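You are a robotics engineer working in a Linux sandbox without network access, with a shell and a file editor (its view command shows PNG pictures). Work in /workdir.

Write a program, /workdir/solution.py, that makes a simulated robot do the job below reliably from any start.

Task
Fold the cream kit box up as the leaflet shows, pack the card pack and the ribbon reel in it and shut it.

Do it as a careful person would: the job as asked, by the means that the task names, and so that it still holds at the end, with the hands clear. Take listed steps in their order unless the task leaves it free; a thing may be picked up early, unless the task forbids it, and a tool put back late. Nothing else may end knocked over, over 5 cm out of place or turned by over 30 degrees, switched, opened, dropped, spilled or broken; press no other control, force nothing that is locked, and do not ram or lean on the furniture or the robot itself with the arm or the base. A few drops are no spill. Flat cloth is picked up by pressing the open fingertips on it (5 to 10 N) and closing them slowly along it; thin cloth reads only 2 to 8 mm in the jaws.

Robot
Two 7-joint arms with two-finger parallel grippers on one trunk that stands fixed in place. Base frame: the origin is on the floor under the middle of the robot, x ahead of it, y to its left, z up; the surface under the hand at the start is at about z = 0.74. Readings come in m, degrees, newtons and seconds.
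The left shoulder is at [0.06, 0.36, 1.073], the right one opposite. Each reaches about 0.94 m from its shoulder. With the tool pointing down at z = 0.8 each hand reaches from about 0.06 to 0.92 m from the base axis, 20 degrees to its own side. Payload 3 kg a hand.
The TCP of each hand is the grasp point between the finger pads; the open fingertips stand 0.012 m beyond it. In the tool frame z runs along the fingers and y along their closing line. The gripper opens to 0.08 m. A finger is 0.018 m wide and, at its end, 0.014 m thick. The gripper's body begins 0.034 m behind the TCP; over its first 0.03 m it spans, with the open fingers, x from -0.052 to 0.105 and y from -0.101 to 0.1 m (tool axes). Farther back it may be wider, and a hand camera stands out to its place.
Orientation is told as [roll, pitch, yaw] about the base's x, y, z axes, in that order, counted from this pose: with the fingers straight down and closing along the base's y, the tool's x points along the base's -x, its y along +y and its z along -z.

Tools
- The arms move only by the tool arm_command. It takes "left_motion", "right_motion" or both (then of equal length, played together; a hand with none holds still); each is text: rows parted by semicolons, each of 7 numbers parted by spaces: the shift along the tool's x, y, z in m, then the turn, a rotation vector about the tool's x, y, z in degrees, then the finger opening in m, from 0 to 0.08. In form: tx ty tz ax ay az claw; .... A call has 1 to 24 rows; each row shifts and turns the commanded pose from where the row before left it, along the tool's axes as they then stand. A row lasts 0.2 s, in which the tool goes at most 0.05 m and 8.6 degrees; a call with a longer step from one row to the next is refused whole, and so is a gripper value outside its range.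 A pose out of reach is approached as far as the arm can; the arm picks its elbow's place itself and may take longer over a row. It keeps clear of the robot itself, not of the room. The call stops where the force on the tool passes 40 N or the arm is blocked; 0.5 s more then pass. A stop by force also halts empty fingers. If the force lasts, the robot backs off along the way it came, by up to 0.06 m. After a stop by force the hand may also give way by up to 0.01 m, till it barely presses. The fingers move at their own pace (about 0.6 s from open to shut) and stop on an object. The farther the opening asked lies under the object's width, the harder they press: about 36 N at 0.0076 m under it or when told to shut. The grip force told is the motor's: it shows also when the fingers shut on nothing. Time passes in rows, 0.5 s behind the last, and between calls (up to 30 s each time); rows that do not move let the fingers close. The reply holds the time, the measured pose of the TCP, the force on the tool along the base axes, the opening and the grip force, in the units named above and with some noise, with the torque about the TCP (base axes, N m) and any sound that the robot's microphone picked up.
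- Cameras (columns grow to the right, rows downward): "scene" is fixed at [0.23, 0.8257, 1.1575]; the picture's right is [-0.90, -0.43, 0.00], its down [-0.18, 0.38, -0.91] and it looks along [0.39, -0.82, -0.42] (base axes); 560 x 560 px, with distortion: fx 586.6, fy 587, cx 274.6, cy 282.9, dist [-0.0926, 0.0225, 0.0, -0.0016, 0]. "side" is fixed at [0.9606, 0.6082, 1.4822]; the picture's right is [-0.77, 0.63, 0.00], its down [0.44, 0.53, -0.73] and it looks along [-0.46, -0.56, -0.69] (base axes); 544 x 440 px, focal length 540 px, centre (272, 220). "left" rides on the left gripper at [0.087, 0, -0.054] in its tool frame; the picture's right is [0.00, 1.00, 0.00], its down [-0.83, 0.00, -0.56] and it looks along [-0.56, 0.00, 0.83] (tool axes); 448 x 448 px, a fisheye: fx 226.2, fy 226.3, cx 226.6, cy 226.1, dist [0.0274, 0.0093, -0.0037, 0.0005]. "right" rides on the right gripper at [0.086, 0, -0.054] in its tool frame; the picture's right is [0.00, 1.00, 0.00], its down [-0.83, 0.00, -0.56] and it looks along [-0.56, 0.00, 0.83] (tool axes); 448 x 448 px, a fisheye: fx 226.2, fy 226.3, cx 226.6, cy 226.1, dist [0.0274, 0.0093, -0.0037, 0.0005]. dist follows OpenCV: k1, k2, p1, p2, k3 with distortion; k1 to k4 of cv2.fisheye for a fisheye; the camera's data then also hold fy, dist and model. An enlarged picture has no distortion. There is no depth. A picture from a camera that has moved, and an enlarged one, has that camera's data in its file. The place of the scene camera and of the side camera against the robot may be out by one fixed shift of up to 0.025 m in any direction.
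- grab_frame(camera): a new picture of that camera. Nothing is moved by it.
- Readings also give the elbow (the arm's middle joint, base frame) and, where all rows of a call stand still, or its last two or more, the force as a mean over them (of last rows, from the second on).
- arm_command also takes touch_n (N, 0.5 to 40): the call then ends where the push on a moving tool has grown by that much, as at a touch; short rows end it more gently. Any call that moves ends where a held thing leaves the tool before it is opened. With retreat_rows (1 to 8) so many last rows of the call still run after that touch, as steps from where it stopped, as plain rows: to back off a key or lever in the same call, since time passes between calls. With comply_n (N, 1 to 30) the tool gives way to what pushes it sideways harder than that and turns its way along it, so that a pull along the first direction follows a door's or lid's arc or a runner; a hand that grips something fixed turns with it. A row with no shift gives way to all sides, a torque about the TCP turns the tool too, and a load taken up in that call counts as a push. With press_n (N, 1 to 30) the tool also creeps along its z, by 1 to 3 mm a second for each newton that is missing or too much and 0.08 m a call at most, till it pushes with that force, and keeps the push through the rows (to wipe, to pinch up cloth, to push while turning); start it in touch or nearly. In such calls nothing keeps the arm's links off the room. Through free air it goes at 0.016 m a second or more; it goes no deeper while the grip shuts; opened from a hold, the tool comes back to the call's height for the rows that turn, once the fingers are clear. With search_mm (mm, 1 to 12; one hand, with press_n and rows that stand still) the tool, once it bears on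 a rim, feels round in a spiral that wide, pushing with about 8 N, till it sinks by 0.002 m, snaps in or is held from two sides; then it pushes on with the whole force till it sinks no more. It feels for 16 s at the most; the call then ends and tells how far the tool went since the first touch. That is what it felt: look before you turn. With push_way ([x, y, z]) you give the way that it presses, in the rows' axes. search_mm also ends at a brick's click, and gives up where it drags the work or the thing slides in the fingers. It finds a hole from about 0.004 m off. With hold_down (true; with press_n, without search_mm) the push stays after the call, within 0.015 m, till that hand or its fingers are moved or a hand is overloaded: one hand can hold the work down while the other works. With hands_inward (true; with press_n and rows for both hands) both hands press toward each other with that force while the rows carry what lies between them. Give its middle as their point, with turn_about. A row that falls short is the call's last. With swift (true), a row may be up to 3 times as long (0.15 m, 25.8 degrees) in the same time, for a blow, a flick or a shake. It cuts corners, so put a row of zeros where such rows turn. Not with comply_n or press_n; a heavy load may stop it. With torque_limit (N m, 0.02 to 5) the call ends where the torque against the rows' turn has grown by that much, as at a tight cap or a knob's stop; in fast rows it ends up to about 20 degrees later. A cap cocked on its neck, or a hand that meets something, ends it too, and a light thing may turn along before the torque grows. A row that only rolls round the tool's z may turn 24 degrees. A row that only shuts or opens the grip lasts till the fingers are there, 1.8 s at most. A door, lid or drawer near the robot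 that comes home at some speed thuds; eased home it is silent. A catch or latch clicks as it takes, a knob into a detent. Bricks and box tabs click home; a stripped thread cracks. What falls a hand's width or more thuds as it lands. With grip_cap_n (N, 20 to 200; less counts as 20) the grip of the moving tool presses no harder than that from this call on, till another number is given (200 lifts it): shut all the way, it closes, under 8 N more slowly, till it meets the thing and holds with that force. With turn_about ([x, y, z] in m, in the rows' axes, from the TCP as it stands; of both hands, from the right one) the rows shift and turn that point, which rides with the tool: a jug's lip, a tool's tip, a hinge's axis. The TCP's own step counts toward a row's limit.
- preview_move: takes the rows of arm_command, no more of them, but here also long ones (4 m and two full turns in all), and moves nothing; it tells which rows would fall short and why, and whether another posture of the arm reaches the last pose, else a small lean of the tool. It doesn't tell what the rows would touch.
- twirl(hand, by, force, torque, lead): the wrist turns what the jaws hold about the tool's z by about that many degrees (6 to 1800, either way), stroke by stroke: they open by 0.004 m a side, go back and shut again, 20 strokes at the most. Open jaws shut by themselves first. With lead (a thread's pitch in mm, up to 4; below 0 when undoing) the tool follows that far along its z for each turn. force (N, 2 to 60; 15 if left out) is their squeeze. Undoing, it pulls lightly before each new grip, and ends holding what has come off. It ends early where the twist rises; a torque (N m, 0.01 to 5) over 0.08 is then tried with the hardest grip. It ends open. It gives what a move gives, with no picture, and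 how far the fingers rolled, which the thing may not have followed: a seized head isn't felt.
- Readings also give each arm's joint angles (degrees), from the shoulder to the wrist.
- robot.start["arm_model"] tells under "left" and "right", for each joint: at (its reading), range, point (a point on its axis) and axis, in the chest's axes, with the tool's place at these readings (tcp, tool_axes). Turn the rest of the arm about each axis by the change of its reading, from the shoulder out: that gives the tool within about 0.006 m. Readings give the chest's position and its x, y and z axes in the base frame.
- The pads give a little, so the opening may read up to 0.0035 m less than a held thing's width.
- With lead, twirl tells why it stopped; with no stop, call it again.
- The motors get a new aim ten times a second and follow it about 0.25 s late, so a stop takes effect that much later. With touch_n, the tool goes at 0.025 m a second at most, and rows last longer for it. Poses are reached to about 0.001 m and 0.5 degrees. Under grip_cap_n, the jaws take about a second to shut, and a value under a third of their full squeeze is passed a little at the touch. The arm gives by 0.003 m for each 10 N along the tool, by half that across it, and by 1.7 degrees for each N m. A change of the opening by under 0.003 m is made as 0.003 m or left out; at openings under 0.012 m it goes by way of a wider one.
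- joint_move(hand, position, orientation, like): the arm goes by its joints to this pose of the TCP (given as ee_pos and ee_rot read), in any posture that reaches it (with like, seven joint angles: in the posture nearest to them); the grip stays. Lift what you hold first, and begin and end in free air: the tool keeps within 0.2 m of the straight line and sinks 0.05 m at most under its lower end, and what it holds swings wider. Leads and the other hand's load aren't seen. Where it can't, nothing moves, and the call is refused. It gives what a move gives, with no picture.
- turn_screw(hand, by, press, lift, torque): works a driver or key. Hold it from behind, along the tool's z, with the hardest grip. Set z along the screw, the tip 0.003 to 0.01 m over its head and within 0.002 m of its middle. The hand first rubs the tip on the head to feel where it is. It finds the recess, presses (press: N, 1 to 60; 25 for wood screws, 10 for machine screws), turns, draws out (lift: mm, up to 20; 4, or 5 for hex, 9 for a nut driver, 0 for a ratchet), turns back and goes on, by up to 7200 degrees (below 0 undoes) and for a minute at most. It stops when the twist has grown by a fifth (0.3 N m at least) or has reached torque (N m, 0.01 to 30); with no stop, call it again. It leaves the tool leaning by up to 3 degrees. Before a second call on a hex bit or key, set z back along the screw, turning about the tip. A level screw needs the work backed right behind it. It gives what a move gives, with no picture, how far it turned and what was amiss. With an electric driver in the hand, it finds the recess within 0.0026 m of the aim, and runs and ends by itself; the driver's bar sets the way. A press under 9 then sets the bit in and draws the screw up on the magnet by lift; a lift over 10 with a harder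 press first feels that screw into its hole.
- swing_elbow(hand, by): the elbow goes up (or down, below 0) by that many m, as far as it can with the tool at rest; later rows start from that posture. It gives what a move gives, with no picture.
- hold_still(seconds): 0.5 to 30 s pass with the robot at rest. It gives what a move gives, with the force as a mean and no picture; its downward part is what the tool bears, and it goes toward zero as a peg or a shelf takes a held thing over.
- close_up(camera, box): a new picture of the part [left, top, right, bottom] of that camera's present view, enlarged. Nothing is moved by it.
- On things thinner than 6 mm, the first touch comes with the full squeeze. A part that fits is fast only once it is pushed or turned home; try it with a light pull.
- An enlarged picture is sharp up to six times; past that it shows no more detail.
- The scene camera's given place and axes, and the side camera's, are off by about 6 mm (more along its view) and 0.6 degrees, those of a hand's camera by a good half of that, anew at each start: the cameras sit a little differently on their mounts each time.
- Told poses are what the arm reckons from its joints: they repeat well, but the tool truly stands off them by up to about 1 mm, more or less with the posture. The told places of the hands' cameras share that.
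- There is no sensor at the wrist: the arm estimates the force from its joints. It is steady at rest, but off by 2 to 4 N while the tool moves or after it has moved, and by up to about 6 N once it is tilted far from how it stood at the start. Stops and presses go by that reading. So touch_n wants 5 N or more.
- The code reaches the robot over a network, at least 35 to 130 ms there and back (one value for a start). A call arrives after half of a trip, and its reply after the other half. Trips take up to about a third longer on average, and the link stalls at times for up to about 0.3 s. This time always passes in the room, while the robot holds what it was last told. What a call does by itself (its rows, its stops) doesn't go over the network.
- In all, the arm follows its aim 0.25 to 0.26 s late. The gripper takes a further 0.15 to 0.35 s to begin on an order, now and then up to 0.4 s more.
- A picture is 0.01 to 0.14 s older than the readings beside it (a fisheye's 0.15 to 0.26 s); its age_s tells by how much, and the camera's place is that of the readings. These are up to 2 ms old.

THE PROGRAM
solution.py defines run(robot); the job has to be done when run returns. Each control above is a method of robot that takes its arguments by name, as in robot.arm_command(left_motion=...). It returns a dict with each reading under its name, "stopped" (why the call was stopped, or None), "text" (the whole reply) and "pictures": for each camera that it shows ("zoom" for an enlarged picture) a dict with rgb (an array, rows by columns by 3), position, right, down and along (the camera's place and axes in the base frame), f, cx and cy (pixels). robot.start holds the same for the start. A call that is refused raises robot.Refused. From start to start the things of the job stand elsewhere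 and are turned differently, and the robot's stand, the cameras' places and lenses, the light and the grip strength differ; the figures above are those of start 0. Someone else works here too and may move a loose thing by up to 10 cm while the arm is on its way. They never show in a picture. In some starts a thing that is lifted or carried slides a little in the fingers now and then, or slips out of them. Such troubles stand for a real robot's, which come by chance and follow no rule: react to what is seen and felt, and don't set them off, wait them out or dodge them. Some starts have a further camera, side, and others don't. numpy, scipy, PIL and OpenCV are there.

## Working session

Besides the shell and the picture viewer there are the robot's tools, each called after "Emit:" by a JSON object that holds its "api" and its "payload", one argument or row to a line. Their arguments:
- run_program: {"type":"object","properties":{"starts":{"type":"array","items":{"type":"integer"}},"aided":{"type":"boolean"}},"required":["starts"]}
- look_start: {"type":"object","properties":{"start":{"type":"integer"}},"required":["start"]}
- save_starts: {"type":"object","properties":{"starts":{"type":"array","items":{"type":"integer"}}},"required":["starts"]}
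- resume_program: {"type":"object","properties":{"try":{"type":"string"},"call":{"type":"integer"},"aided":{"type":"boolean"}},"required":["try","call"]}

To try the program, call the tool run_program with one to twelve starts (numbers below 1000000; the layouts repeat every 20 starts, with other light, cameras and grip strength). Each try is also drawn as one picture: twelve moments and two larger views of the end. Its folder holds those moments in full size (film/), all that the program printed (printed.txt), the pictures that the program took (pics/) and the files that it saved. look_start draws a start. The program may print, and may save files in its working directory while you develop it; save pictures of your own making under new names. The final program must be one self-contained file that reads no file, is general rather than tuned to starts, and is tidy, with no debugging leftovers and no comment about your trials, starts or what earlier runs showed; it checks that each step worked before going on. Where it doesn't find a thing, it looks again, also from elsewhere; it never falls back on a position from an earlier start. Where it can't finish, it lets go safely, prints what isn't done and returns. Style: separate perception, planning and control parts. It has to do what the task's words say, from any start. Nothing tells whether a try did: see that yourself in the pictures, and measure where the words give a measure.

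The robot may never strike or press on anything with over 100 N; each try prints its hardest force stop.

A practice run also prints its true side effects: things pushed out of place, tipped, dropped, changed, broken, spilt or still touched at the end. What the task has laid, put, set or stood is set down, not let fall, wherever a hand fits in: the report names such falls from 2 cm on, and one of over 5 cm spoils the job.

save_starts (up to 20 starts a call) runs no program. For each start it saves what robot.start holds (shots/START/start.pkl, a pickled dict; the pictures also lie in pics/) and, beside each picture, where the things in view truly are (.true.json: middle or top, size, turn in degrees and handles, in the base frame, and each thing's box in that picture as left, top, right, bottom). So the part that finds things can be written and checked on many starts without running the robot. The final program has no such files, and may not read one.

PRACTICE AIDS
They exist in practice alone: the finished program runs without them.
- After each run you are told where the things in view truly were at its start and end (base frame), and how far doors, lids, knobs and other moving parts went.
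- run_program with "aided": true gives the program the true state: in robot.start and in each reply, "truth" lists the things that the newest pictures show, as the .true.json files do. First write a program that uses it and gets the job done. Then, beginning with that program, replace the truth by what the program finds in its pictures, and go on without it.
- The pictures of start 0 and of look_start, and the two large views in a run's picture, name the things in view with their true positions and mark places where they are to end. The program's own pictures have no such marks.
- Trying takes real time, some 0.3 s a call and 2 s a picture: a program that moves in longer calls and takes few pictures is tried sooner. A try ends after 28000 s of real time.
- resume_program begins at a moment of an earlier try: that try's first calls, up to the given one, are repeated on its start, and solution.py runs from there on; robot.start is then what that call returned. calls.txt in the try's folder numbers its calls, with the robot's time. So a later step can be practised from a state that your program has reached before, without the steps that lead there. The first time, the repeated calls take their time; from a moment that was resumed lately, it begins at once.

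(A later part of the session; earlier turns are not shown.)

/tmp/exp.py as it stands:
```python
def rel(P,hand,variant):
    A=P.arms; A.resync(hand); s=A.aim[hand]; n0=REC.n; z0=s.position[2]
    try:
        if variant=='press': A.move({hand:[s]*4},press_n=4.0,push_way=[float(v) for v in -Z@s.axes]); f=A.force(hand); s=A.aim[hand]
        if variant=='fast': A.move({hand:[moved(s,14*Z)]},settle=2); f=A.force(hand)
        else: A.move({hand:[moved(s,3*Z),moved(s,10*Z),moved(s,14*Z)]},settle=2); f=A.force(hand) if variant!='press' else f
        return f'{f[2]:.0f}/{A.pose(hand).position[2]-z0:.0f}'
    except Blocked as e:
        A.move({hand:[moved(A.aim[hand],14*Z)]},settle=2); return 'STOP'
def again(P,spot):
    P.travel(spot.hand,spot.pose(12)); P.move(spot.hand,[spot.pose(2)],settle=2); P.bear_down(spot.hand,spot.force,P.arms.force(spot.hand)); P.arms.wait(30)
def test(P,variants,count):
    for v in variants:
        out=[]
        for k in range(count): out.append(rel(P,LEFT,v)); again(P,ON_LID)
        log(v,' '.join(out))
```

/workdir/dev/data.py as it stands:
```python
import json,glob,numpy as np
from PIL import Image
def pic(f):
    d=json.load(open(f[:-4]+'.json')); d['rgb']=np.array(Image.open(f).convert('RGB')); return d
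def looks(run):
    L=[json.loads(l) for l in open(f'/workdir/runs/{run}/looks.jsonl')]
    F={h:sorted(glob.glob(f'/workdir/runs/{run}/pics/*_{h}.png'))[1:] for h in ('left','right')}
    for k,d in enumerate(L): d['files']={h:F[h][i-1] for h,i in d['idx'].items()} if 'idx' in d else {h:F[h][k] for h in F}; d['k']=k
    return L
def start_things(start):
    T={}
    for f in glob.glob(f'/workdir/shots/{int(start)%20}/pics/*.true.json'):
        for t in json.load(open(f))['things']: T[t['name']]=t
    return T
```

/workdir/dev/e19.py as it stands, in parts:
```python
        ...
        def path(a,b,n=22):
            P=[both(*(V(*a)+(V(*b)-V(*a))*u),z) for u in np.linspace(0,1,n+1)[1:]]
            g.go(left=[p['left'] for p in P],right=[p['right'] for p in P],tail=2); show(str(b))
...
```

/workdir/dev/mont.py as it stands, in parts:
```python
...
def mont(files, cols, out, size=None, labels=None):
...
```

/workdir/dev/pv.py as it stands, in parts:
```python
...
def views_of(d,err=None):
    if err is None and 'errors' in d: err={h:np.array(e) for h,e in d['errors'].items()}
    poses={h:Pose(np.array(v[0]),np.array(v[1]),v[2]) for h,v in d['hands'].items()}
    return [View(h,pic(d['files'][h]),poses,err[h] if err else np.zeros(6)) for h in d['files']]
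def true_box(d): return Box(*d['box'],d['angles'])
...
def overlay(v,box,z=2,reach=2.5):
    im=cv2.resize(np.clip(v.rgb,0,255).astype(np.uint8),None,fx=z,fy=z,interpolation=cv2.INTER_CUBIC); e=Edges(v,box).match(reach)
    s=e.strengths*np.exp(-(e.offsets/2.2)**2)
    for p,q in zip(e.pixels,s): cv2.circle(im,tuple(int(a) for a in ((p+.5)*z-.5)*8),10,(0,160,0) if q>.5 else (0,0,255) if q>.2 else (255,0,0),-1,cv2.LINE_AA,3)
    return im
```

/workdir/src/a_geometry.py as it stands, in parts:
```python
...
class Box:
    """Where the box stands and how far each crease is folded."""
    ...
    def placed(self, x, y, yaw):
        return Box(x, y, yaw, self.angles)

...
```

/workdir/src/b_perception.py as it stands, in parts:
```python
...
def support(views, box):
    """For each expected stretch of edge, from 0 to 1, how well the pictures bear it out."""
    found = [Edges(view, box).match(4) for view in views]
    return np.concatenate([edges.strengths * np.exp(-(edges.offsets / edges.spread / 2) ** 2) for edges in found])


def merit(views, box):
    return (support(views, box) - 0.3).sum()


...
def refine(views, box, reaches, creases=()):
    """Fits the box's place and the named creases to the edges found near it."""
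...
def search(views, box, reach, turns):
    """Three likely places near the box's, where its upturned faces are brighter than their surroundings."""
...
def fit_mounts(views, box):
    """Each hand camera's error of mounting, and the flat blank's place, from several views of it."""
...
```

```bash
cd /workdir; cat src/e_job.py
```

```text
# ======================================================================================
# Control: the job, stage by stage
# ======================================================================================

ATTEMPTS = 5
SIDES = (FAR, NEAR)
BITE_HEIGHTS = (-1.0, 0.7, -1.5, 0.0, 1.2)
SPRUNG_BACK = {"front wall": 52, "wall top": 47, "inner wall": 65}

Stage = namedtuple("Stage", "what action done usual")


class Packer:
    """Each stage starts and ends with both hands parked, where their cameras see the whole box."""

    def __init__(self, robot):
        self.arms = Arms(robot)
        self.eyes = Eyes(robot, self.arms)
        self.box = self.table = self.goal = None
        self.holder = None
        self.attempt = 0

    # ---- moving and looking, in the box frame

    def move(self, hand, path, **options):
        return self.arms.move({hand: [self.box.to_world(pose) for pose in path]}, **options)

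    def travel(self, hand, *path, step=40.0):
        return self.arms.travel({hand: [self.box.to_world(pose) for pose in path]}, step)

    def ready(self, hand, *path, elbow=0):
        for pose in path:
            self.travel(hand, pose)
            self.arms.set_elbow(hand, elbow)

    def force(self, hand):
        return self.arms.force(hand) @ self.box.axes

    def angle(self, *names):
        return sum(self.box.angles[name] for name in names)

    def below(self, kind, least):
        """The sides on which that kind of panel is folded by less than least."""
        return [side for side in SIDES if self.angle(part(kind, side)) < least]

    def look(self, usual=None):
        """Follows the box through the small shifts that working on it causes."""
        box = self.eyes.follow(self.box, usual or {}, self.holder)
        if box is None:
            raise Blocked("the box is not where it was")
        self.box = box

    def withdraw(self):
        for hand in sorted(HANDS, key=lambda hand: hand == self.holder):
            self.arms.withdraw(hand)
        self.holder = None

    def park(self):
        poses = {hand: self.box.to_world(pose) for hand, pose in PARKED.items()}
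        for _ in range(4):
            with suppress(Blocked):
                self.withdraw()
                for share in (0.6, 1.0):
                    self.arms.travel({hand: [on_the_way(hand, self.arms.aim[hand], poses[hand], share)]
                                      for hand in HANDS})
                    for hand in HANDS:
                        self.arms.set_elbow(hand, 0)
                return
            if self.holder is None:
                for hand in (RIGHT, LEFT):
                    self.arms.unwind(hand, moved(poses[hand], 30 * Z))
        raise Unfinished("the hands cannot be drawn back")

    def inspect(self, usual):
        box = self.eyes.find_box(self.box, usual)
        if box is None:
            self.arms.travel({hand: [pose] for hand, pose in survey_views().items()})
            box = self.eyes.find_box(self.box, usual)
            if box is None:
                raise Unfinished("the box is out of sight")
        shifted = np.linalg.norm(box.origin - self.box.origin) > 25
        self.box = box
        if shifted:
            self.park()
            self.box = self.eyes.find_box(box, usual) or box

    # ---- skills

    def approach(self, hand, above, pose):
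        """Comes down gently, in case something stands in the way."""
        self.travel(hand, above)
        if not self.move(hand, [pose], step=10, touch_n=10):
            raise Blocked("something is in the way")

    def bear_down(self, hand, force, tare):
        self.holder = hand
        self.arms.bear_down(hand, force, tare)

    def hold(self, spot):
        self.approach(spot.hand, spot.pose(62), spot.pose(8))
        self.move(spot.hand, [spot.pose(2)], settle=2)
        self.bear_down(spot.hand, spot.force, self.arms.force(spot.hand))

    def feel(self, panel, points, **options):
        """Moves the fingers in a panel's plane; tells where they are then, and the force on them."""
        hand = panel.hand
        self.move(hand, [panel.pose(*point) for point in points], settle=2, **options)
        return panel.point_of(self.box.from_world(self.arms.pose(hand))), panel.in_plane(self.force(hand))

    def bite(self, panel, push, stops=(9, 18, 30, 48), ramp=10):
        """Raises a flat panel: the fingers push on its cut edge and carry it up by friction."""
        hand, length = panel.hand, panel.length
        self.travel(hand, panel.above(70))
        self.look()
        self.travel(hand, panel.above(10))
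        _, tare = self.feel(panel, [(length + 7, 10)])
        aim = vec(length - 3, BITE_HEIGHTS[self.attempt])
        point, force = self.feel(panel, [(length + 6, aim[1] + 0.5), aim], step=4)
        for _ in range(3):
            missing = push - (force - tare)[0]
            if missing < 2:
                break
            aim[0] -= min(0.36 * missing, 4)
            point, force = self.feel(panel, [aim])
        offset = vec(point[0] - length, aim[1])
        squeeze, angle = point[0] - aim[0], 0
        for stop in stops:
            point, force = self.feel(panel, [(*offset + panel.underside(a, length) - squeeze * heading(a) * (1, 0.8),
                                              np.interp(a, (1, 9), (-2, ramp))) for a in blend(angle, stop, 10)])
            wanted = push * (1 - max(0, stop - 20) / 90)
            squeeze += np.clip(0.3 * (wanted - (force - tare) @ heading(stop)), -2.5, 2.5)
            angle = stop
        self.move(hand, [panel.above(point[1] + 4)], step=10)
        self.travel(hand, panel.above(80))

    def sweep(self, panel, top, dwell=10):
        """Feels for a raised panel's edge, folds the panel past its place and lets the crease set."""
        approach = panel.approach()
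        self.travel(panel.hand, panel.pose(*approach[0]), step=20)
        point, _ = self.feel(panel, approach[1:], step=4)
        over, back = panel.sweep(top, point[0])
        self.move(panel.hand, over, step=10, settle=2)
        self.arms.wait(dwell)
        self.travel(panel.hand, *back, step=20)

    def bite_and_sweep(self, panel, top, dwell=10):
        if self.angle(panel.name) < RAISED:
            self.bite(panel, 9)
        self.travel(panel.hand, panel.above(80))
        self.look({panel.name: 18})
        self.sweep(panel, top, dwell)

    def fold_ear(self, hand, side, end, top=147):
        self.travel(hand, ear_pose(side, end, 0, 65, 16))
        self.travel(hand, ear_pose(side, end, 0, 15, 16), step=20)
        self.move(hand, [ear_pose(side, end, 0, 15, back) for back in (10, 5, 0)]
                  + [ear_pose(side, end, angle) for angle in blend(0, top, 19)], settle=2)
        self.arms.wait(8)
        self.travel(hand, *[ear_pose(side, end, angle) for angle in blend(top, 45, 7)], ear_pose(side, end, 45, 85))

    def nudge_side(self, side):
        """Stands a side up again after its ears have pulled it back."""
        self.travel(LEFT, nudge_pose(side, 108, 90))
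        self.move(LEFT, [nudge_pose(side, 108, 42), nudge_pose(side, HALF_X, 42)], step=20, settle=2)
        self.travel(LEFT, nudge_pose(side, 104, 42), nudge_pose(side, 104, 90), step=20)

    # ---- the stages

    def survey(self):
        """Finds the blank, calibrates the hand cameras on it and maps the table."""
        for shift in (0, 60, -50):
            self.arms.travel({hand: [moved(pose, shift * X)] for hand, pose in survey_views().items()})
            box = self.eyes.find_blank()
            if box is None:
                continue
            for views in calibration_views(box):
                self.arms.travel({hand: [pose] for hand, pose in views.items()})
                self.eyes.add_views()
            self.box = self.eyes.calibrate(box)
            if self.box is not None:
                self.table = self.eyes.map_table(self.box)
                self.goal = choose_place(self.table)
                return
        raise Unfinished("the flat box is out of sight")

    def in_place(self, leniency=1):
        return np.all(np.abs(self.box.place - self.goal) < leniency * vec(6, 6, 2))

    def slide_blank(self):
        """Pushes the flat blank by two of its corners, the fingertips just above the table."""
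        corners = pushing_poses(self.box, self.goal)

        def paths(places, z):
            return {hand: [self.box.placed(*place).to_world(moved(corners[hand], z * Z)) for place in places]
                    for hand in HANDS}

        self.arms.travel(paths([self.box.place], 130))
        self.arms.travel(paths([self.box.place], 50))
        self.look()
        self.arms.travel(paths([self.box.place], 28))
        if not self.arms.move(paths([self.box.place], 5), step=5, touch_n=8):
            raise Blocked("something is in the way")
        self.arms.travel(paths([self.box.place], 1), step=5)
        route = slide_route(self.table, self.box.place, self.goal)
        for first in range(0, len(route), 14):
            self.arms.travel(paths(route[first:first + 14], 1))
        self.box = self.box.placed(*self.goal)
        self.arms.travel(paths([self.goal], 100))

    def raise_edges(self):
        if max(self.box.angles.values()) < RAISED and not self.in_place(2):
            self.slide_blank()
            return
        self.ready(LEFT, at((0, 170, 150), attitude(45)))
        self.ready(RIGHT, at((0, -180, 130), DOWN, 0.0))
        self.hold(ON_BASE)
        if self.angle("wall top", "inner wall") < 1.5 * RAISED:
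            self.bite(FRONT_EDGE, 14, (10, 22, 36, 55, 72), ramp=-2)
            self.look({"inner wall": 25})
        for side in self.below("side", RAISED):
            panel = SIDE_EDGES[side]
            aside = at((side * 160, -120, 90), panel.axes)
            self.ready(RIGHT, at((0, -150, 90), panel.axes))
            self.travel(RIGHT, aside)
            self.bite(panel, 10)
            self.travel(RIGHT, aside)
            self.box = self.box.folded({panel.name: 18})

    def hold_lid(self, spot):
        self.ready(LEFT, at((0, 220, 150), attitude(45)))
        self.hold(spot)

    def stand_sides(self):
        self.hold_lid(ON_LID)
        for side in self.below("side", STANDING)[::-1]:
            panel = SIDE_FACES[side]
            self.travel(RIGHT, at((side * 60, -20, 100), panel.axes, 0.0), panel.above(80))
            self.look()
            self.sweep(panel, 153)
            self.box = self.box.folded({panel.name: 86})
        self.travel(RIGHT, at((60, -60, 110), DOWN))

    def fold_front_ears(self):
        self.hold_lid(ON_LID)
        self.look()
        for side in self.below("front ear", STANDING):
            self.ready(RIGHT, at((0, -110, 100), attitude(90), 0.0))
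            self.fold_ear(RIGHT, side, -1)

    def fold_back_ears(self):
        self.hold(ON_FRONT_WALL)
        self.look()
        for side in self.below("back ear", STANDING)[::-1]:
            self.ready(LEFT, at((0, 110, 100), attitude(-90), 0.0))
            self.fold_ear(LEFT, side, 1)
        self.ready(LEFT, at((0, 110, 100), attitude(-90), 0.0))
        for side in self.below("side", UPRIGHT):
            self.nudge_side(side)

    def raise_front_wall(self):
        axes = attitude(90, 0, 31)
        self.ready(RIGHT, at((-30, -150, 120), DOWN))
        self.ready(LEFT, at((40, 160, 140), attitude(45)))
        self.approach(LEFT, at((HALF_X + 2, 35, 80), axes, 40.0), at((HALF_X + 2, 35, 38), axes))
        tare = self.arms.force(LEFT)
        self.arms.jaws(LEFT, 0.0)
        self.arms.resync(LEFT)
        self.bear_down(LEFT, 22, tare)
        self.look({"far side": 90})
        under, up, back = scoop_paths()
        self.travel(RIGHT, under[0])
        self.move(RIGHT, under[1:], step=15)
        self.move(RIGHT, up, settle=2)
        self.arms.wait(6)
        self.travel(RIGHT, *back)

    def astride(self, y, z, gap, step=40.0, settle=4):
        self.arms.insist({RIGHT: [self.box.to_world(astride_front(y, z, gap))]}, step=step, settle=settle)

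    def press_tabs(self, pose, force, tare):
        """The gripper's body presses on the wall's top, with a given force, until both tabs have clicked."""
        inward = toward_shoulder(RIGHT, self.box.origin) @ self.box.axes
        for _ in range(12):
            self.arms.insist({RIGHT: [self.box.to_world(pose)]}, settle=3)
            if self.arms.clicks >= 2:
                return
            missing = force - (self.force(RIGHT) - tare)
            shift = np.clip(-missing * (0.08, 0.15, 0.28), (-0.7, -0.7, -2.2), 0.7)
            pose = moved(pose, shift - 0.4 * shift[2] * inward * (missing[2] < 25))

    def lock_tabs(self, tare):
        """A pinch brings the tabs over their slots. If the wall's top is too steep to give way in
        the pinch, the inner finger alone guides them."""
        self.astride(-68, 18, 7)
        self.arms.wait(6)
        self.press_tabs(astride_front(-68.5, 15, 7), vec(0, 2, 27), tare)
        if self.arms.clicks < 2:
            self.astride(-70.5, 18, 12)
            self.press_tabs(astride_front(-72.5, 15, 12), vec(0, 7, 29), tare)
        self.astride(-71.5, 18, 14)

    def lock_front_wall(self):
        self.ready(RIGHT, at((0, -170, 125), DOWN))
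        tare = self.force(RIGHT)
        self.hold_lid(ON_LID_ROOT)
        self.look()
        path = second_roll_path() if self.angle("wall top", "inner wall") > 70 else roll_path()
        self.travel(RIGHT, moved(path[0], 80 * Z), path[0])
        self.move(RIGHT, path[1:], settle=2)
        self.astride(-78, 19, ROLL_GAP, step=6, settle=2)
        self.arms.clicks, self.box = 0, self.box.folded(SPRUNG_BACK)
        for y, gap in ((-72, 34), (-70, 24), (-69, 17), (-69.5, 12.5)):
            self.astride(y, 19, gap)
        for _ in range(3):
            if self.arms.clicks < 2:
                self.lock_tabs(tare)
        self.astride(-104, 18, WIDE_OPEN)
        self.astride(-80, 18, WIDE_OPEN, step=10, settle=0)

    def fold_far_wing(self):
        self.ready(LEFT, at((120, 270, 140), DOWN, 0.0))
        self.ready(RIGHT, at((-30, -40, 150), attitude(59)), BESIDE_WING[FAR].pose(100))
        self.hold(BESIDE_WING[FAR])
        self.bite_and_sweep(WINGS[FAR], 151)

    def fold_near_wing(self):
        self.ready(LEFT, at((70, 290, 150), attitude(36), 30.0))
        self.hold(BESIDE_WING[NEAR])
        self.ready(RIGHT, at((-110, 40, 150), attitude(150), 0.0), WINGS[NEAR].above(80), elbow=15)
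        self.bite_and_sweep(WINGS[NEAR], 151)
        self.travel(RIGHT, at((-130, 40, 140), attitude(180)))

    def crease_flap(self):
        self.ready(LEFT, FLAP_EDGE.above(110))
        self.ready(RIGHT, at((-15, 110, 130), BESIDE_FLAP.axes))
        self.hold(BESIDE_FLAP)
        self.bite_and_sweep(FLAP_EDGE, 103, dwell=4)

    def raise_back_wall(self):
        self.ready(RIGHT, bar_on_rim_pose(85), elbow=18)
        self.approach(RIGHT, bar_on_rim_pose(45), bar_on_rim_pose(8))
        tare = self.arms.force(RIGHT)
        self.move(RIGHT, [bar_on_rim_pose(-8)], touch_n=6)
        self.arms.resync(RIGHT)
        self.bear_down(RIGHT, 23, tare)
        self.look()
        if self.angle("back wall") < RAISED:
            self.approach(LEFT, wing_grip_pose(0, 0, height=80)._replace(gap=30.0), wing_grip_pose(0, 0))
            self.arms.jaws(LEFT, 0.0)
            self.move(LEFT, [wing_grip_pose(wall, min(4, 0.4 * wall), min(0.5, wall / 10))
                             for wall in blend(0, 44, 20)], settle=2)
            self.arms.wait(5)
            self.move(LEFT, [wing_grip_pose(wall, 1) for wall in blend(44, 16, 7)], settle=2)
            self.arms.jaws(LEFT, 30.0)
            self.arms.resync(LEFT)
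            self.travel(LEFT, wing_grip_pose(16, 1, height=90), at((60, 290, 150), attitude(-90, 0, 10)))
        self.travel(LEFT, at((0, 290, 150), attitude(-90, 0, 25), 0.0), at((0, 260, 40), attitude(-90, 0, 35)))
        up, back = lid_raising_paths()
        self.move(LEFT, up, step=10, settle=2)
        self.arms.wait(8)
        self.travel(LEFT, *back)

    def see_thing(self, name, around, reach):
        self.eyes.views([RIGHT])
        return self.eyes.find_thing(name, around, reach)

    def seek(self, name):
        """Looks over the table for a thing, then hovers over it until it is seen right below."""
        for shift in ((0, 0, 0), (110, -50, 0), (-80, -60, 0), (0, 120, 30)):
            self.arms.travel({RIGHT: [moved(survey_views()[RIGHT], vec(*shift))]})
            thing = self.see_thing(name, vec(560, -70, TABLE_Z + BOARD + GOODS_HEIGHT), 380)
            for _ in range(4):
                if thing is None:
                    break
                self.arms.travel({RIGHT: [over_thing(thing, 70, GOODS[name].width + 18)]})
                self.arms.set_elbow(RIGHT, 0)
                last, thing = thing, self.see_thing(name, thing.top, 130)
                if thing and np.linalg.norm(thing.top - last.top) < 8 and heading(thing.yaw - last.yaw)[0] > 0.97:
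                    return thing
        raise Blocked(f"the {name} is out of sight")

    def lower(self, pose, slack):
        """Lowers the right hand toward a pose until it touches; True if that is within slack of it."""
        for _ in range(3):
            self.arms.move({RIGHT: [pose]}, step=2.5, touch_n=6)
            self.arms.resync(RIGHT)
            if self.arms.aim[RIGHT].position[2] - pose.position[2] < slack:
                return True
        return False

    def carry(self, *path):
        if not self.arms.travel({RIGHT: path}, step=25):
            raise Blocked("the thing has slipped out")

    def take(self, name, thing):
        """Feels for the surface beside a thing and closes the jaws on it; gives the pose of the grip."""
        self.arms.travel({RIGHT: [over_thing(thing, 32)]})
        if not self.lower(over_thing(thing, -2), BOARD + 7):
            raise Blocked("something is in the way")
        felt = self.arms.aim[RIGHT].position[2] - TIP - TABLE_Z
        on_rim = felt > 5.5 and reaches_over(self.box, thing)
        grip = over_thing(thing, felt if on_rim else GRIP_HEIGHT + BOARD * (felt > 5.5))
        self.arms.travel({RIGHT: [grip]})
        self.arms.jaws(RIGHT, GOODS[name].width - 8)
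        if abs(self.arms.pose(RIGHT).gap - GOODS[name].width + 1) > 5:
            raise Blocked("the jaws have missed the thing")
        return grip

    def grip_error(self, name):
        """The level shift that puts the held thing's middle where the fingertips are."""
        hand = self.arms.aim[RIGHT]
        tips = hand.position + TIP * hand.axes[:, 2]
        held = self.see_thing(name, tips + (GOODS_HEIGHT - GRIP_HEIGHT) * Z, 60)
        return np.clip((tips - held.top) * (1, 1, 0), -12, 12) if held else np.zeros(3)

    def pack(self, name):
        """Sets a thing on its seat in the tray; puts it back if something is in the way there."""
        thing = self.seek(name)
        inside = self.box.covers(thing.top)
        if name == REEL and not inside and (reaches_over(self.box, thing) or self.attempt == 3):
            thing = thing._replace(yaw=90.0)
        grip = self.take(name, thing)
        near, onward = carrying_paths(name, inside)
        near = [over_thing(thing, 42), *map(self.box.to_world, near)]
        self.carry(*near)
        shift = self.grip_error(name)
        *onward, seat = (moved(self.box.to_world(pose), shift) for pose in onward + [seat_pose(name, -3)])
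        self.carry(*onward)
        if not self.lower(seat, 14):
            self.carry(*(near + onward)[::-1])
            self.lower(moved(grip, -3 * Z), 14)
        self.arms.jaws(RIGHT, GOODS[name].width + 8)

    def in_tray(self, name):
        """Whether a thing lies near its seat, where it is clear of the lid's flap and wings."""
        seat = SEATS[name]
        top = self.box.origin + self.box.axes @ vec(seat.x, seat.y, CARD + GOODS_HEIGHT)
        thing = self.eyes.find_thing(name, top, 70)
        return thing is not None and np.all(np.abs((thing.top - top) @ self.box.axes)[:2] < seat.play)

    def shut_lid(self):
        self.ready(RIGHT, ON_FRONT_CORNER.pose(62))
        self.hold(ON_FRONT_CORNER)
        self.look()
        fold, enter, home = closing_paths()
        self.ready(LEFT, at((CUP_X, 280, 200), DOWN, CUP_GAP))
        self.travel(LEFT, at((CUP_X, 250, 170), fold[0].axes), fold[0])
        self.move(LEFT, fold[1:], settle=2)
        self.move(LEFT, enter, settle=2)
        self.arms.resync(RIGHT)
        start = self.arms.aim[RIGHT]
        self.arms.travel({RIGHT: [moved(start, 10 * Z), moved(start, self.box.axes @ vec(0, -50, 14))]}, step=10)
        self.holder = None
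        self.travel(RIGHT, at((-30, -250, 120), attitude(90)))
        self.move(LEFT, home, settle=2)
        self.arms.wait(10)

    def stages(self):
        def both(kind, angle):
            return {part(kind, side): angle for side in SIDES}

        def packing(name):
            return Stage("pack the " + name, lambda: self.pack(name), lambda: self.in_tray(name), {})

        angle, below = self.angle, self.below
        return [
            Stage("slide the blank within easy reach", self.slide_blank, self.in_place, {}),
            Stage("raise the edges of the walls", self.raise_edges,
                  lambda: not below("side", RAISED) and angle("wall top", "inner wall") >= 1.5 * RAISED,
                  {**both("side", 18), "inner wall": 25}),
            Stage("stand the sides up", self.stand_sides, lambda: not below("side", STANDING),
                  {**both("side", 86), **both("front ear", -8), **both("back ear", -8)}),
            Stage("fold the front ears in", self.fold_front_ears, lambda: not below("front ear", STANDING),
                  {**both("side", 80), **both("front ear", 86)}),
            Stage("fold the back ears in", self.fold_back_ears,
                  lambda: not below("back ear", STANDING) and not below("side", UPRIGHT - 3),
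                  {**both("side", 88), **both("back ear", 86)}),
            Stage("raise the front wall", self.raise_front_wall, lambda: angle("front wall") >= 32,
                  {"front wall": 46}),
            Stage("roll the front wall in and lock its tabs", self.lock_front_wall,
                  lambda: angle("front wall") >= 84 and self.arms.clicks > 0,
                  {"front wall": 90, "wall top": 88, "inner wall": 92, **both("side", 89), **both("front ear", 90)}),
            Stage("fold the lid's far wing", self.fold_far_wing, lambda: angle("far wing") >= 82, {"far wing": 88}),
            Stage("fold the lid's near wing", self.fold_near_wing, lambda: angle("near wing") >= 82,
                  {"near wing": 88}),
            Stage("crease the lid's flap", self.crease_flap, lambda: angle("flap") >= 42, {"flap": 58}),
            Stage("raise the back wall", self.raise_back_wall, lambda: angle("back wall") >= 33,
                  {"back wall": 43, "flap": 49, **both("wing", 88)}),
            packing(PACK),
            packing(REEL),
            Stage("shut the lid", self.shut_lid, lambda: angle("back wall", "lid") >= 174,
                  {"back wall": 88, "lid": 92, "flap": 86})]

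    def carry_out(self, stage):
        for self.attempt in range(ATTEMPTS):
            if stage.done():
                return
            with suppress(Blocked, self.arms.robot.Refused):
                stage.action()
            self.park()
            self.inspect(stage.usual)
        if not stage.done():
            raise Unfinished(f"it did not work in {ATTEMPTS} attempts")


def run(robot):
    packer = Packer(robot)
    stages = packer.stages()
    try:
        packer.survey()
        packer.park()
        packer.inspect({})
        while stages:
            packer.carry_out(stages[0])
            stages.pop(0)
    except (Unfinished, Blocked, robot.Refused) as trouble:
        with suppress(Blocked, robot.Refused):
            packer.withdraw()
        print(f"Not done: {'; '.join(stage.what for stage in stages)}. Reason: {trouble}.")
```

```bash
cd /workdir; cat src/x_hook.py src/y_see.py dev/build.sh dev/res.py dev/exp.sh; ls dev; ls runs 2>/dev/null | tail -8; ls
```

```text
# ---------------------------------------------------------------- practice hook
import json, pickle, traceback
np.set_printoptions(precision=1, suppress=True, linewidth=200)
def log(*a):
    with open('log.txt','a') as f: print(*a,file=f)
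TRUE_NAMES={'front wall':'front wall','wall top':'wall top','inner wall':'inner wall','back wall':'back wall','lid':'lid','flap':'lid flap'}
for _s,_w in ((NEAR,'left'),(FAR,'right')):
    TRUE_NAMES.update({part('side',_s):_w+' side',part('front ear',_s):_w+' front ear',part('back ear',_s):_w+' back ear',part('wing',_s):_w+' lid wing'})
SHORT={n:''.join(w[0] for w in n.split()) for n in CREASES}; SHORT.update({'front wall':'FW','wall top':'WT','inner wall':'IW','back wall':'BW','lid':'L','flap':'F'})
class Rec:
    def __init__(s,robot,n=0):
        s.robot=robot; s.start=robot.start; s.n=n; s.T={}; s.calls=[]; s.note(robot.start); s.last=robot.start; s.Refused=robot.Refused
    def note(s,r):
        for t in r.get('truth',[]): s.T[t['name'].replace('cream kit box ','')]=dict(t,n=s.n)
    def __getattr__(s,name):
        def call(**kw):
            r=getattr(s.robot,name)(**kw); s.n+=1; s.note(r)
            if 'left_ee_pos' in r: s.last=r
            s.calls.append((s.n,name,kw,{k:v for k,v in r.items() if k not in ('pictures','truth','text')},{k:t.get('now') for k,t in s.T.items() if 'now' in t and t['n']==s.n},s.T.get('cream kit box')))
            extra=[l for l in r.get('text','').split('\n') if l.strip() and not l.startswith(('t:','left_','right_','chest','left joints','right joints','stops so far'))]
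            if extra and name not in ('grab_frame','close_up') and 'touch_n' not in kw: log(f'   #{s.n} !',' / '.join(extra)[-160:])
            return r
        return call
    def true_box(s,old=None,fresh=3):
        T=s.T
        if 'cream kit box' not in T: return None
        b=T['cream kit box']; ang={n:(T[t]['now'] if t in T else 0.0) for n,t in TRUE_NAMES.items()}
        box=Box(b['centre'][0]*1000,b['centre'][1]*1000,b['yaw'],ang)
        use=[n for n in ('front wall','back wall','lid','flap','near side','far side','wall top') if TRUE_NAMES[n] in T and T[TRUE_NAMES[n]]['n']==b['n']]
        F=box.frames(); A=np.array([box.origin]+[F[n][0]@(PANELS[n].hinge+MID*Z)+F[n][1] for n in use])[:,:2]
        B=np.array([b['centre']]+[T[TRUE_NAMES[n]]['pivot'] for n in use])[:,:2]*1000
        a,c=A-A.mean(0),B-B.mean(0); d=np.degrees(np.arctan2((a[:,0]*c[:,1]-a[:,1]*c[:,0]).sum(),(a*c).sum()+1e4))
        o=B.mean(0)+turn(Z,d)[:2,:2]@(A[0]-A.mean(0))
        return Box(o[0],o[1],box.yaw+d,ang)
def brief(box,old=None):
    return f"({box.x:.1f},{box.y:.1f},{box.yaw:.1f}) "+' '.join(f'{SHORT[n]}={a:.0f}' for n,a in box.angles.items() if abs(a-(old.angles[n] if old else 0))>1.5)
def practise(robot,cls,first=None,last=None,n=0,prepare=None):
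    global REC,P
    if 'arm_model' not in robot.start: robot.start['arm_model']=ARM_MODEL
    REC=Rec(robot,n); P=cls(REC)
    try:
        if prepare: prepare(P)
        else: P.survey(); P.park(); P.inspect({})
        stages=P.stages(); names=[s.what for s in stages]; i0=[i for i,s in enumerate(names) if first in s][0] if first else 0; i1=[i for i,s in enumerate(names) if last in s][0] if last else len(names)
        for st in stages[i0:i1+1]:
            def action(st=st):
                log(f'== #{REC.n} t={REC.last["t"]:.0f} {st.what}')
                try: st.action()
                except Blocked as e:
                    log(f'BLOCKED #{REC.n}',str(e)[:60],[f'{f.name}:{f.lineno}' for f in traceback.extract_tb(e.__traceback__)[1:] if f.name not in ('move','travel')]); raise
            P.carry_out(st._replace(action=action))
        log(f'== #{REC.n} end',brief(REC.true_box()) if REC.true_box() else '')
    except Exception as e:
        log(f'FAIL #{REC.n}',repr(e)[:200],[f'{f.name}:{f.lineno}' for f in traceback.extract_tb(e.__traceback__)[1:]],'\n  ',brief(REC.true_box()) if REC.true_box() else '','\n  ',REC.last['left_joint angles'],REC.last['right_joint angles'],REC.last['left_ft_force'],REC.last['right_ft_force'])
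        REC.grab_frame(camera='scene')
    pickle.dump(REC.calls,open('rec.pkl','wb'))
def from_truth(P):
    P.box=P.eyes.shoot('resume'); P.table=TrueTable(REC.T,P.box); P.goal=P.box.place
ARM_MODEL={'left': {'at': [17.8, 14.94, 4.77, 103.96, -1.48, 61.18, 23.02], 'range': [[-164.0, 164.0], [-99.0, 99.0], [-164.0, 164.0], [6.0, 174.0], [-164.0, 164.0], [-33.0, 179.0], [-209.0, 119.0]], 'point': [[0.06, 0.36, 0.0], [0.06, 0.36, 0.0], [0.1376, 0.3351, 0.3053], [0.2111, 0.3043, 0.2841], [0.5579, 0.1586, 0.171], [0.5579, 0.1586, 0.171], [0.6388, 0.1241, 0.064]], 'axis': [[0.0, 0.0, -1.0], [0.3057, 0.9521, 0.0], [-0.2455, 0.0788, -0.9662], [0.3812, 0.9242, -0.0215], [-0.8057, 0.3436, 0.4826], [0.3928, 0.9196, 0.0011], [0.0, -0.0012, 1.0]], 'slides': [False, False, False, False, False, False, False], 'tcp': [0.6388, 0.1243, -0.036], 'tool_axes': [[-1.0, 0.0019, 0.0], [0.0019, 1.0, 0.0012], [0.0, 0.0012, -1.0]]}, 'right': {'at': [2.01, -28.75, 4.63, 147.84, 2.53, 60.84, 4.8], 'range': [[-164.0, 164.0], [-99.0, 99.0], [-164.0, 164.0], [6.0, 174.0], [-164.0, 164.0], [-33.0, 179.0], [-209.0, 119.0]], 'point': [[0.06, -0.36, 0.0], [0.06, -0.36, 0.0], [-0.0919, -0.3653, 0.277], [-0.0201, -0.3562, 0.3166], [0.3538, -0.3209, 0.2016], [0.3538, -0.3209, 0.2016], [0.4415, -0.3135, 0.0946]], 'axis': [[0.0, 0.0, 1.0], [-0.0351, 0.9994, 0.0], [-0.4807, -0.0169, 0.8767], [-0.1057, 0.9936, -0.0388], [0.8703, 0.0736, -0.4869], [-0.0844, 0.9964, -0.0003], [0.0004, -0.0003, -1.0]], 'slides': [False, False, False, False, False, False, False], 'tcp': [0.4416, -0.3135, -0.0054], 'tool_axes': [[-1.0, -0.0007, -0.0004], [-0.0007, 1.0, -0.0003], [0.0004, -0.0003, -1.0]]}}
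RealEyes=Eyes
class Eyes(RealEyes):
    count={'left':0,'right':0}; old=None; holder=None
    def views(s,hands=HANDS):
        V=RealEyes.views(s,hands); s.idx={}
        for h in hands: s.count[h]+=1; s.idx[h]=s.count[h]
        return V
    def note(s,tag,found=None,prior=None,expected=None,name=None):
        b=s.robot.true_box(); T=s.robot.T
        with open('looks.jsonl','a') as f:
            print(json.dumps(dict(tag=tag,n=s.robot.n,idx=s.idx,box=b and [b.x,b.y,b.yaw],angles=b and b.angles,expected=expected,name=name,holder=s.holder,errors={h:list(e) for h,e in s.errors.items()},
                found=found and [found.x,found.y,found.yaw,found.angles],prior=prior and [prior.x,prior.y,prior.yaw,prior.angles],things={k:T.get(k) for k in ('card pack','ribbon reel','goods board','leaflet')},
                hands={h:[list(s.arms.pose(h).position),s.arms.pose(h).axes.tolist(),s.arms.pose(h).gap] for h in HANDS})),file=f)
        if tag in ('calib','thing'): return
        if found is None: log(f'  #{s.robot.n} {tag} LOST',brief(b) if b else ''); return
        sup=support(s.latest,found).mean()
        diff=(f'err{np.round(found.place-b.place,1)} '+' '.join(f'{SHORT[n]}:{found.angles[n]:.0f}/{a:.0f}' for n,a in b.angles.items() if abs(a-found.angles[n])>4.5 and n in (expected or {}))) if b else ''
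        if tag!='look' or expected or sup<0.7 or (b and np.abs(found.place-b.place).max()>2): log(f'  #{s.robot.n} {tag} {brief(found,s.old)} s{sup:.2f} {diff}',f"tilt{T['cream kit box']['tilt']}" if b and T['cream kit box']['tilt'] else ''); s.old=found
    def find_blank(s): r=RealEyes.find_blank(s); s.note('survey',r); return r
    def add_views(s): RealEyes.add_views(s); s.note('calib')
    def calibrate(s,box):
        r=RealEyes.calibrate(s,box); b=s.robot.true_box(); log('  calib',r and brief(r),r and b and np.round(r.place-b.place,1)); return r
    def map_table(s,b):
        t=RealEyes.map_table(s,b); log('  edge',t.near_edge,'goal',choose_place(t)); return t
    def follow(s,box,usual,holder): s.holder=holder; r=RealEyes.follow(s,box,usual,holder); s.note('look',r,box,usual); return r
    def find_box(s,box,usual): r=RealEyes.find_box(s,box,usual); s.note('PARK',r,box,usual); return r
    def find_thing(s,name,around,reach):
        r=RealEyes.find_thing(s,name,around,reach); s.note('thing',name=[name,list(around),reach]); t=s.robot.T.get(name)
        if r or reach!=70: log(f'  #{s.robot.n} {name[:4]} r{reach}',r and f'{r.top} yaw{r.yaw:.0f} m{r.misfit:.2f}',t and r and f"err{r.top-vec(*t['centre'])*1000-8*Z} {(r.yaw-t['yaw'])%180-90:.0f} tilt{t['tilt']}")
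        return r
def recall(run_looks,errors,goal=None):
    def prepare(P):
        P.eyes.errors={h:vec(*e) for h,e in errors.items()}; P.box=Box(*run_looks); P.goal=P.box.place; P.eyes.views()
    return prepare
#!/bin/bash
# build.sh truth|see|final ["run body"]
cd /workdir/src
case $1 in
 truth) cat a_geometry.py c_planning.py d_arms.py e_job.py x_hook.py y_truth.py > ../solution.py;;
 see) cat a_geometry.py b_perception.py c_planning.py d_arms.py e_job.py x_hook.py y_see.py > ../solution.py;;
 final) cat a_geometry.py b_perception.py c_planning.py d_arms.py e_job.py > ../solution.py; exit;;
esac
printf '%s\n' "${3:-}" "def run(robot):" "    ${2:-practise(robot,Packer)}" >> ../solution.py
"""res.py RUN CALL 'first' ['last'] [extra code]: build solution.py to resume a recorded run at a call"""
import sys,json,subprocess,pickle
run,call,first=sys.argv[1],int(sys.argv[2]),sys.argv[3]; last=sys.argv[4] if len(sys.argv)>4 and sys.argv[4] else None
extra=sys.argv[5] if len(sys.argv)>5 else ''
L=[json.loads(l) for l in open(f'/workdir/runs/{run}/looks.jsonl')]
d=[x for x in L if x['n']<=call and x['found']][-1]
body=f"practise(robot,Packer,first={first!r},last={last!r},n={call},prepare=prep)"
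pre=f"def prep(P):\n    recall({d['found']},{d['errors']})(P)\n"+''.join('    '+l+'\n' for l in extra.split('\n') if l)
subprocess.run(['/workdir/dev/build.sh','see',body,pre])
#!/bin/bash
# exp.sh RUN CALL 'code with P' : resume build that runs only the given code (helpers in /tmp/exp.py)
cd /workdir; python dev/res.py $1 $2 "shut" "" "$3
raise Unfinished('end')"
python - <<'F'
s=open('/workdir/solution.py').read(); open('/workdir/solution.py','w').write(s+open('/tmp/exp.py').read())
F
__pycache__
build.sh
clear.py
data.py
dry.py
dry2.py
drys.sh
e1.py
e10.py
e11.py
e12.py
e13.py
e14.py
e15.py
e16.py
e17.py
e18.py
e19.py
e2.py
e3.py
e4.py
e5.py
e6.py
e7.py
e8.py
e9.py
e_job_v1.txt
exp.sh
full.py
ikfit.py
ikreal.py
last.sh
lib.py
lockrec.py
m.png
m2.png
m_left.png
m_right.png
m_scene.png
mk.sh
model.py
mont.py
opt.py
prim.py
pv.py
rec.py
res.py
scan.py
st.py
sum.py
swopt.py
tight.py
tr.py
tr2.py
truth.py
util.py
081_start3
082_start3
083_start11
084_start1
084_start10
084_start5
084_start8
084_start9
dev
pics
runs
shots
solution.py
src
start0
```

```bash
cd /workdir; ls runs/084_start9 runs/084_start9/pics; cat dev/tr2.py; cat dev/pv.py; cat dev/rec.py; cat dev/mont.py
```

```text
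runs/084_start9:
calls.txt
film
film.png
log.txt
looks.jsonl
pics
printed.txt
rec.pkl
solution.py

runs/084_start9/pics:
000_left.json
000_left.png
000_right.json
000_right.png
000_scene.json
000_scene.png
000_side.json
000_side.png
002_left.json
002_left.png
003_right.json
003_right.png
005_left.json
005_left.png
006_right.json
006_right.png
009_left.json
009_left.png
010_right.json
010_right.png
011_scene.json
011_scene.png
exec(open('dev/pv.py').read())
for run in sys.argv[1:]:
    L=looks(run); err,box,V=calib(L); print(run,'calib',box.place-true_box(L[0]).place)
    out=[]
    for d in L[3:]:
        if d['tag'] not in ('look','PARK'): continue
        V=views_of(d,err); t=true_box(d)
        low=min(HANDS,key=lambda h:d['hands'][h][0][2]); 
        if d['tag']=='look':
            for v in V: v.trust=.4 if v.hand==d.get('holder',low) else 1
        b=measure(V,Box(*d['prior']),d['expected'] or {}); s=support(V,b)
        out.append(f"{d['n']}{d['tag'][0]} {np.round(b.place-t.place,1)} {s.mean():.2f}"+''.join(f" {SHORT[n]}:{b.angles[n]:.0f}/{a:.0f}" for n,a in t.angles.items() if abs(a-b.angles[n])>4.5 and n in (d['expected'] or {})))
    print(' | '.join(out))
import sys,time; sys.path.insert(0,'/workdir/dev')
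for f in ('a_geometry','b_perception','c_planning'): exec(compile(open(f'/workdir/src/{f}.py').read(),f,'exec'))
from data import *; from mont import mont
np.set_printoptions(precision=2,suppress=True,linewidth=200)
SHORT={n:''.join(w[0] for w in n.split()) for n in CREASES}; SHORT.update({'front wall':'FW','wall top':'WT','inner wall':'IW','back wall':'BW','lid':'L','flap':'F'})
def views_of(d,err=None):
    if err is None and 'errors' in d: err={h:np.array(e) for h,e in d['errors'].items()}
    poses={h:Pose(np.array(v[0]),np.array(v[1]),v[2]) for h,v in d['hands'].items()}
    return [View(h,pic(d['files'][h]),poses,err[h] if err else np.zeros(6)) for h in d['files']]
def true_box(d): return Box(*d['box'],d['angles'])
def calib(L):
    V=sum([views_of(d) for d in L if d['tag'] in ('survey','calib')],[]); t=true_box(L[0])
    err,b=fit_mounts(V,t.placed(t.x+3,t.y-3,t.yaw+1)); return err,b,V
def overlay(v,box,z=2,reach=2.5):
    im=cv2.resize(np.clip(v.rgb,0,255).astype(np.uint8),None,fx=z,fy=z,interpolation=cv2.INTER_CUBIC); e=Edges(v,box).match(reach)
    s=e.strengths*np.exp(-(e.offsets/2.2)**2)
    for p,q in zip(e.pixels,s): cv2.circle(im,tuple(int(a) for a in ((p+.5)*z-.5)*8),10,(0,160,0) if q>.5 else (0,0,255) if q>.2 else (255,0,0),-1,cv2.LINE_AA,3)
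    return im
import sys,pickle,numpy as np
np.set_printoptions(precision=1,suppress=True,linewidth=200)
d,a,b=sys.argv[1],int(sys.argv[2]),int(sys.argv[3]); names=sys.argv[4:]
for n,name,kw,r,ang,box in pickle.load(open(f'/workdir/runs/{d}/rec.pkl','rb')):
    if a<=n<=b and 'left_ee_pos' in r and name!='grab_frame':
        o=f'#{n}'
        for h in ('left','right'):
            if h+'_motion' in kw or name!='arm_command': o+=f" {h[0].upper()}{np.array(r[h+'_ee_pos'])*1000} F{np.array(r[h+'_ft_force'])} g{r[h+'_finger_gap']*1000:.0f}"+(f" q{np.round(r[h+'_joint angles']).astype(int)}" if 'q' in names else '')
        print(o,np.round(np.array(box['centre'][:2])*1000).astype(int),int(box['yaw']),f"t{box['tilt']}" if box['tilt'] else '',' '.join(f"{ang.get(k)}" for k in names if k!='q'),r.get('heard') or '')
import sys, numpy as np
from PIL import Image, ImageDraw
def mont(files, cols, out, size=None, labels=None):
    ims=[Image.open(f).convert('RGB') if isinstance(f,str) else Image.fromarray(f) for f in files]
    if size: ims=[i.resize((size,int(size*i.height/i.width)),Image.LANCZOS) for i in ims]
    w=max(i.width for i in ims);h=max(i.height for i in ims)
    rows=(len(ims)+cols-1)//cols
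    M=Image.new('RGB',(w*cols,h*rows))
    d=ImageDraw.Draw(M)
    for k,i in enumerate(ims):
        M.paste(i,((k%cols)*w,(k//cols)*h))
        lab=labels[k] if labels else (files[k].split('/')[-1] if isinstance(files[k],str) else str(k))
        d.text(((k%cols)*w+3,(k//cols)*h+3),lab,fill=(255,255,0))
    M.save(out)
if __name__=='__main__':
    mont(sys.argv[4:],int(sys.argv[2]),sys.argv[1],int(sys.argv[3]) or None)
```

```bash
cd /workdir; cat dev/data.py; cat > /tmp/a.py <<'E'
exec(open('dev/pv.py').read())
L=looks('084_start9'); ims=[]
for d in L:
    V=views_of(d); t=true_box(d)
    T=search(V,Box(540,90,0),240,60)
    print([(b.place,round(merit(V,b),1),round(support(V,b).mean(),2)) for b in T], t.place)
    r=refine(V,t,(12,7,4)); print(' from truth',r.place,merit(V,r),support(V,r).mean(),len(support(V,r)), [round(support([v],refine([v],t,(12,7,4))).mean(),2) for v in V])
    ims+=[overlay(v,r,1) for v in V]
mont(ims[:4],2,'/tmp/m.png')
E
python /tmp/a.py
```

```text
import json,glob,numpy as np
from PIL import Image
def pic(f):
    d=json.load(open(f[:-4]+'.json')); d['rgb']=np.array(Image.open(f).convert('RGB')); return d
def looks(run):
    L=[json.loads(l) for l in open(f'/workdir/runs/{run}/looks.jsonl')]
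    F={h:sorted(glob.glob(f'/workdir/runs/{run}/pics/*_{h}.png'))[1:] for h in ('left','right')}
    for k,d in enumerate(L): d['files']={h:F[h][i-1] for h,i in d['idx'].items()} if 'idx' in d else {h:F[h][k] for h in F}; d['k']=k
    return L
def start_things(start):
    T={}
    for f in glob.glob(f'/workdir/shots/{int(start)%20}/pics/*.true.json'):
        for t in json.load(open(f))['things']: T[t['name']]=t
    return T
[(array([628.12,  89.06, -20.35]), np.float64(35.0), np.float64(0.44)), (array([627.97,  88.69, -20.36]), np.float64(34.5), np.float64(0.44)), (array([634.33,  86.19, -22.42]), np.float64(13.0), np.float64(0.35))] [631.97  91.36 -21.01]
 from truth [628.14  89.1  -20.35] 34.941564737431804 0.4392094212646685 251 [np.float64(0.63), np.float64(0.63)]
[(array([628.97,  89.31, -20.14]), np.float64(38.5), np.float64(0.43)), (array([630.  ,  89.22, -19.72]), np.float64(33.8), np.float64(0.41)), (array([629.17,  89.63, -20.05]), np.float64(37.3), np.float64(0.43))] [631.97  91.36 -21.01]
 from truth [628.99  89.34 -20.13] 38.17600243067442 0.42810739070696113 298 [np.float64(0.54), np.float64(0.62)]
[(array([626.93,  88.35, -20.68]), np.float64(29.8), np.float64(0.43)), (array([627.21,  87.83, -20.64]), np.float64(27.1), np.float64(0.42)), (array([632.48,  86.69, -19.7 ]), np.float64(8.9), np.float64(0.34))] [631.97  91.36 -21.01]
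 from truth [626.95  88.38 -20.68] 29.865631415770405 0.4265492856600441 236 [np.float64(0.68), np.float64(0.69)]
```

View /tmp/m.png

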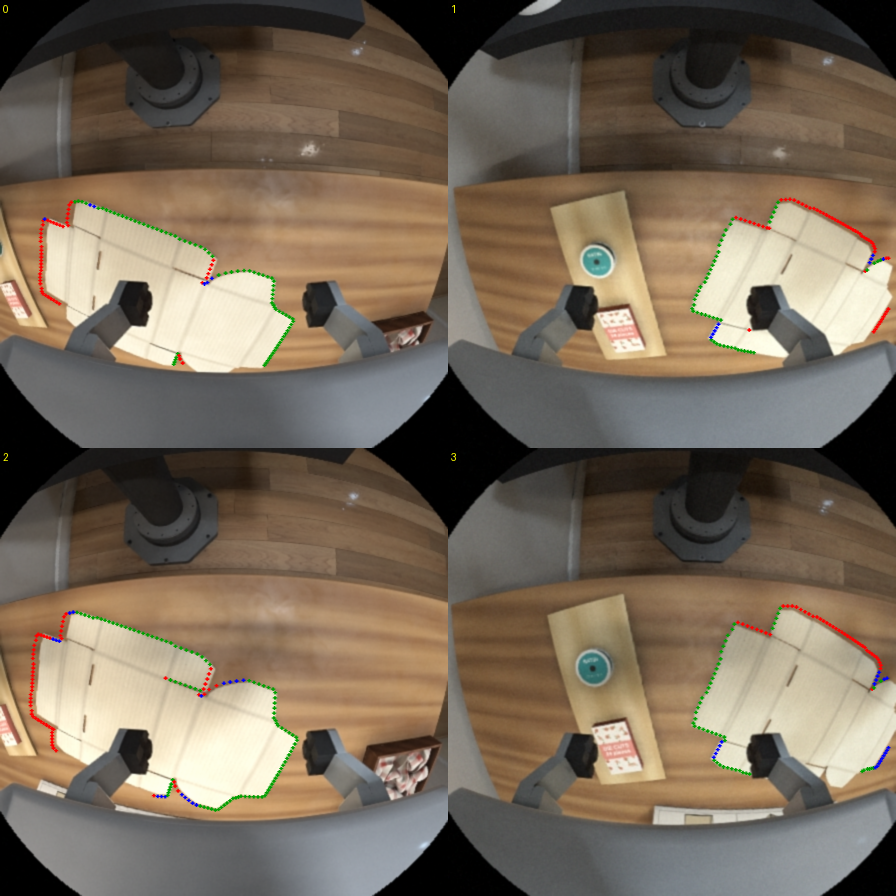

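```bash
cd /workdir; cat > /tmp/a.py <<'E'
exec(open('dev/pv.py').read())
import os
for run in sorted(os.listdir('runs')):
    if not os.path.exists(f'runs/{run}/looks.jsonl'): continue
    try: L=looks(run)
    except Exception as e: continue
    d=L[0]
    if d['tag']!='survey' or 'found' not in d: continue
    V=views_of(d,{h:np.zeros(6) for h in HANDS}); t=true_box(d)
    T=search(V,Box(540,90,0),240,60); b=max(T,key=lambda x:merit(V,x)); s0=support(V,b).mean()
    e,b2=fit_mounts(V,b); s1=support(V,b2).mean()
    w=refine(V,t.placed(t.x+35,t.y+20,t.yaw+8),(12,7,4)); e,w2=fit_mounts(V,w)
    print(run,b.place-t.place,round(s0,2),b2.place-t.place,round(s1,2),'wrong',np.round(w2.place-t.place),round(support(V,w2).mean(),2))
E
python /tmp/a.py
```

```text
063_start0 [-0.75  0.35  0.22] 0.89 [-0.19 -0.75  0.13] 0.97 wrong [-0. -1.  0.] 0.97
063_start7 [0.12 1.88 0.37] 0.77 [-0.28 -0.84  0.05] 0.97 wrong [-0. -1.  0.] 0.97
064_start0 [-0.79  0.15  0.22] 0.88 [-0.22 -0.79  0.14] 0.97 wrong [-0. -1.  0.] 0.97
064_start15 [ 4.06 -1.69 -0.34] 0.77 [ 2.56 -1.66 -0.24] 0.99 wrong [36. -3.  7.] 0.15
064_start6 [0.93 4.25 0.21] 0.77 [-0.82  0.81  0.15] 0.98 wrong [29. -4.  8.] 0.16
068_start11 [ 0.99 -2.23 -0.47] 0.78 [-1.13 -2.43 -0.37] 0.96 wrong [-1. -2. -0.] 0.96
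068_start13 [-0.26 -2.26  0.46] 0.68 [ 0.86 -2.98  0.2 ] 0.98 wrong [ 1. -3.  0.] 0.98
068_start17 [ 1.79 -0.42  0.1 ] 0.83 [1.88 0.16 0.1 ] 0.97 wrong [ 33. -10.   8.] 0.19
068_start2 [ 1.48  0.04 -0.24] 0.68 [ 2.69 -0.35 -0.21] 0.98 wrong [35.  6.  8.] 0.16
068_start3 [-1.15  1.2   0.08] 0.81 [ 0.25 -1.11  0.06] 0.98 wrong [ 31. -13.   9.] 0.16
068_start4 [-2.74  1.04 -0.15] 0.78 [-3.84  0.82 -0.13] 0.96 wrong [-4.  1. -0.] 0.96
084_start1 [-2.18 -3.19  0.05] 0.63 [-2.1  -5.13  0.13] 0.96 wrong [30. -5.  9.] 0.2
084_start10 [-1.39  1.09 -0.36] 0.55 [-0.09  0.21 -0.08] 0.98 wrong [33.  7.  8.] 0.15
084_start5 [-1.16  5.84 -0.16] 0.72 [-3.27  3.32 -0.23] 0.93 wrong [-3.  3. -0.] 0.93
084_start8 [-1.4  -1.62 -0.31] 0.9 [-1.04 -1.25 -0.26] 0.99 wrong [24. 11.  8.] 0.16
084_start9 [-3.85 -2.3   0.66] 0.44 [ 0.94 -1.36 -0.01] 0.87 wrong [30. -5.  9.] 0.21
```

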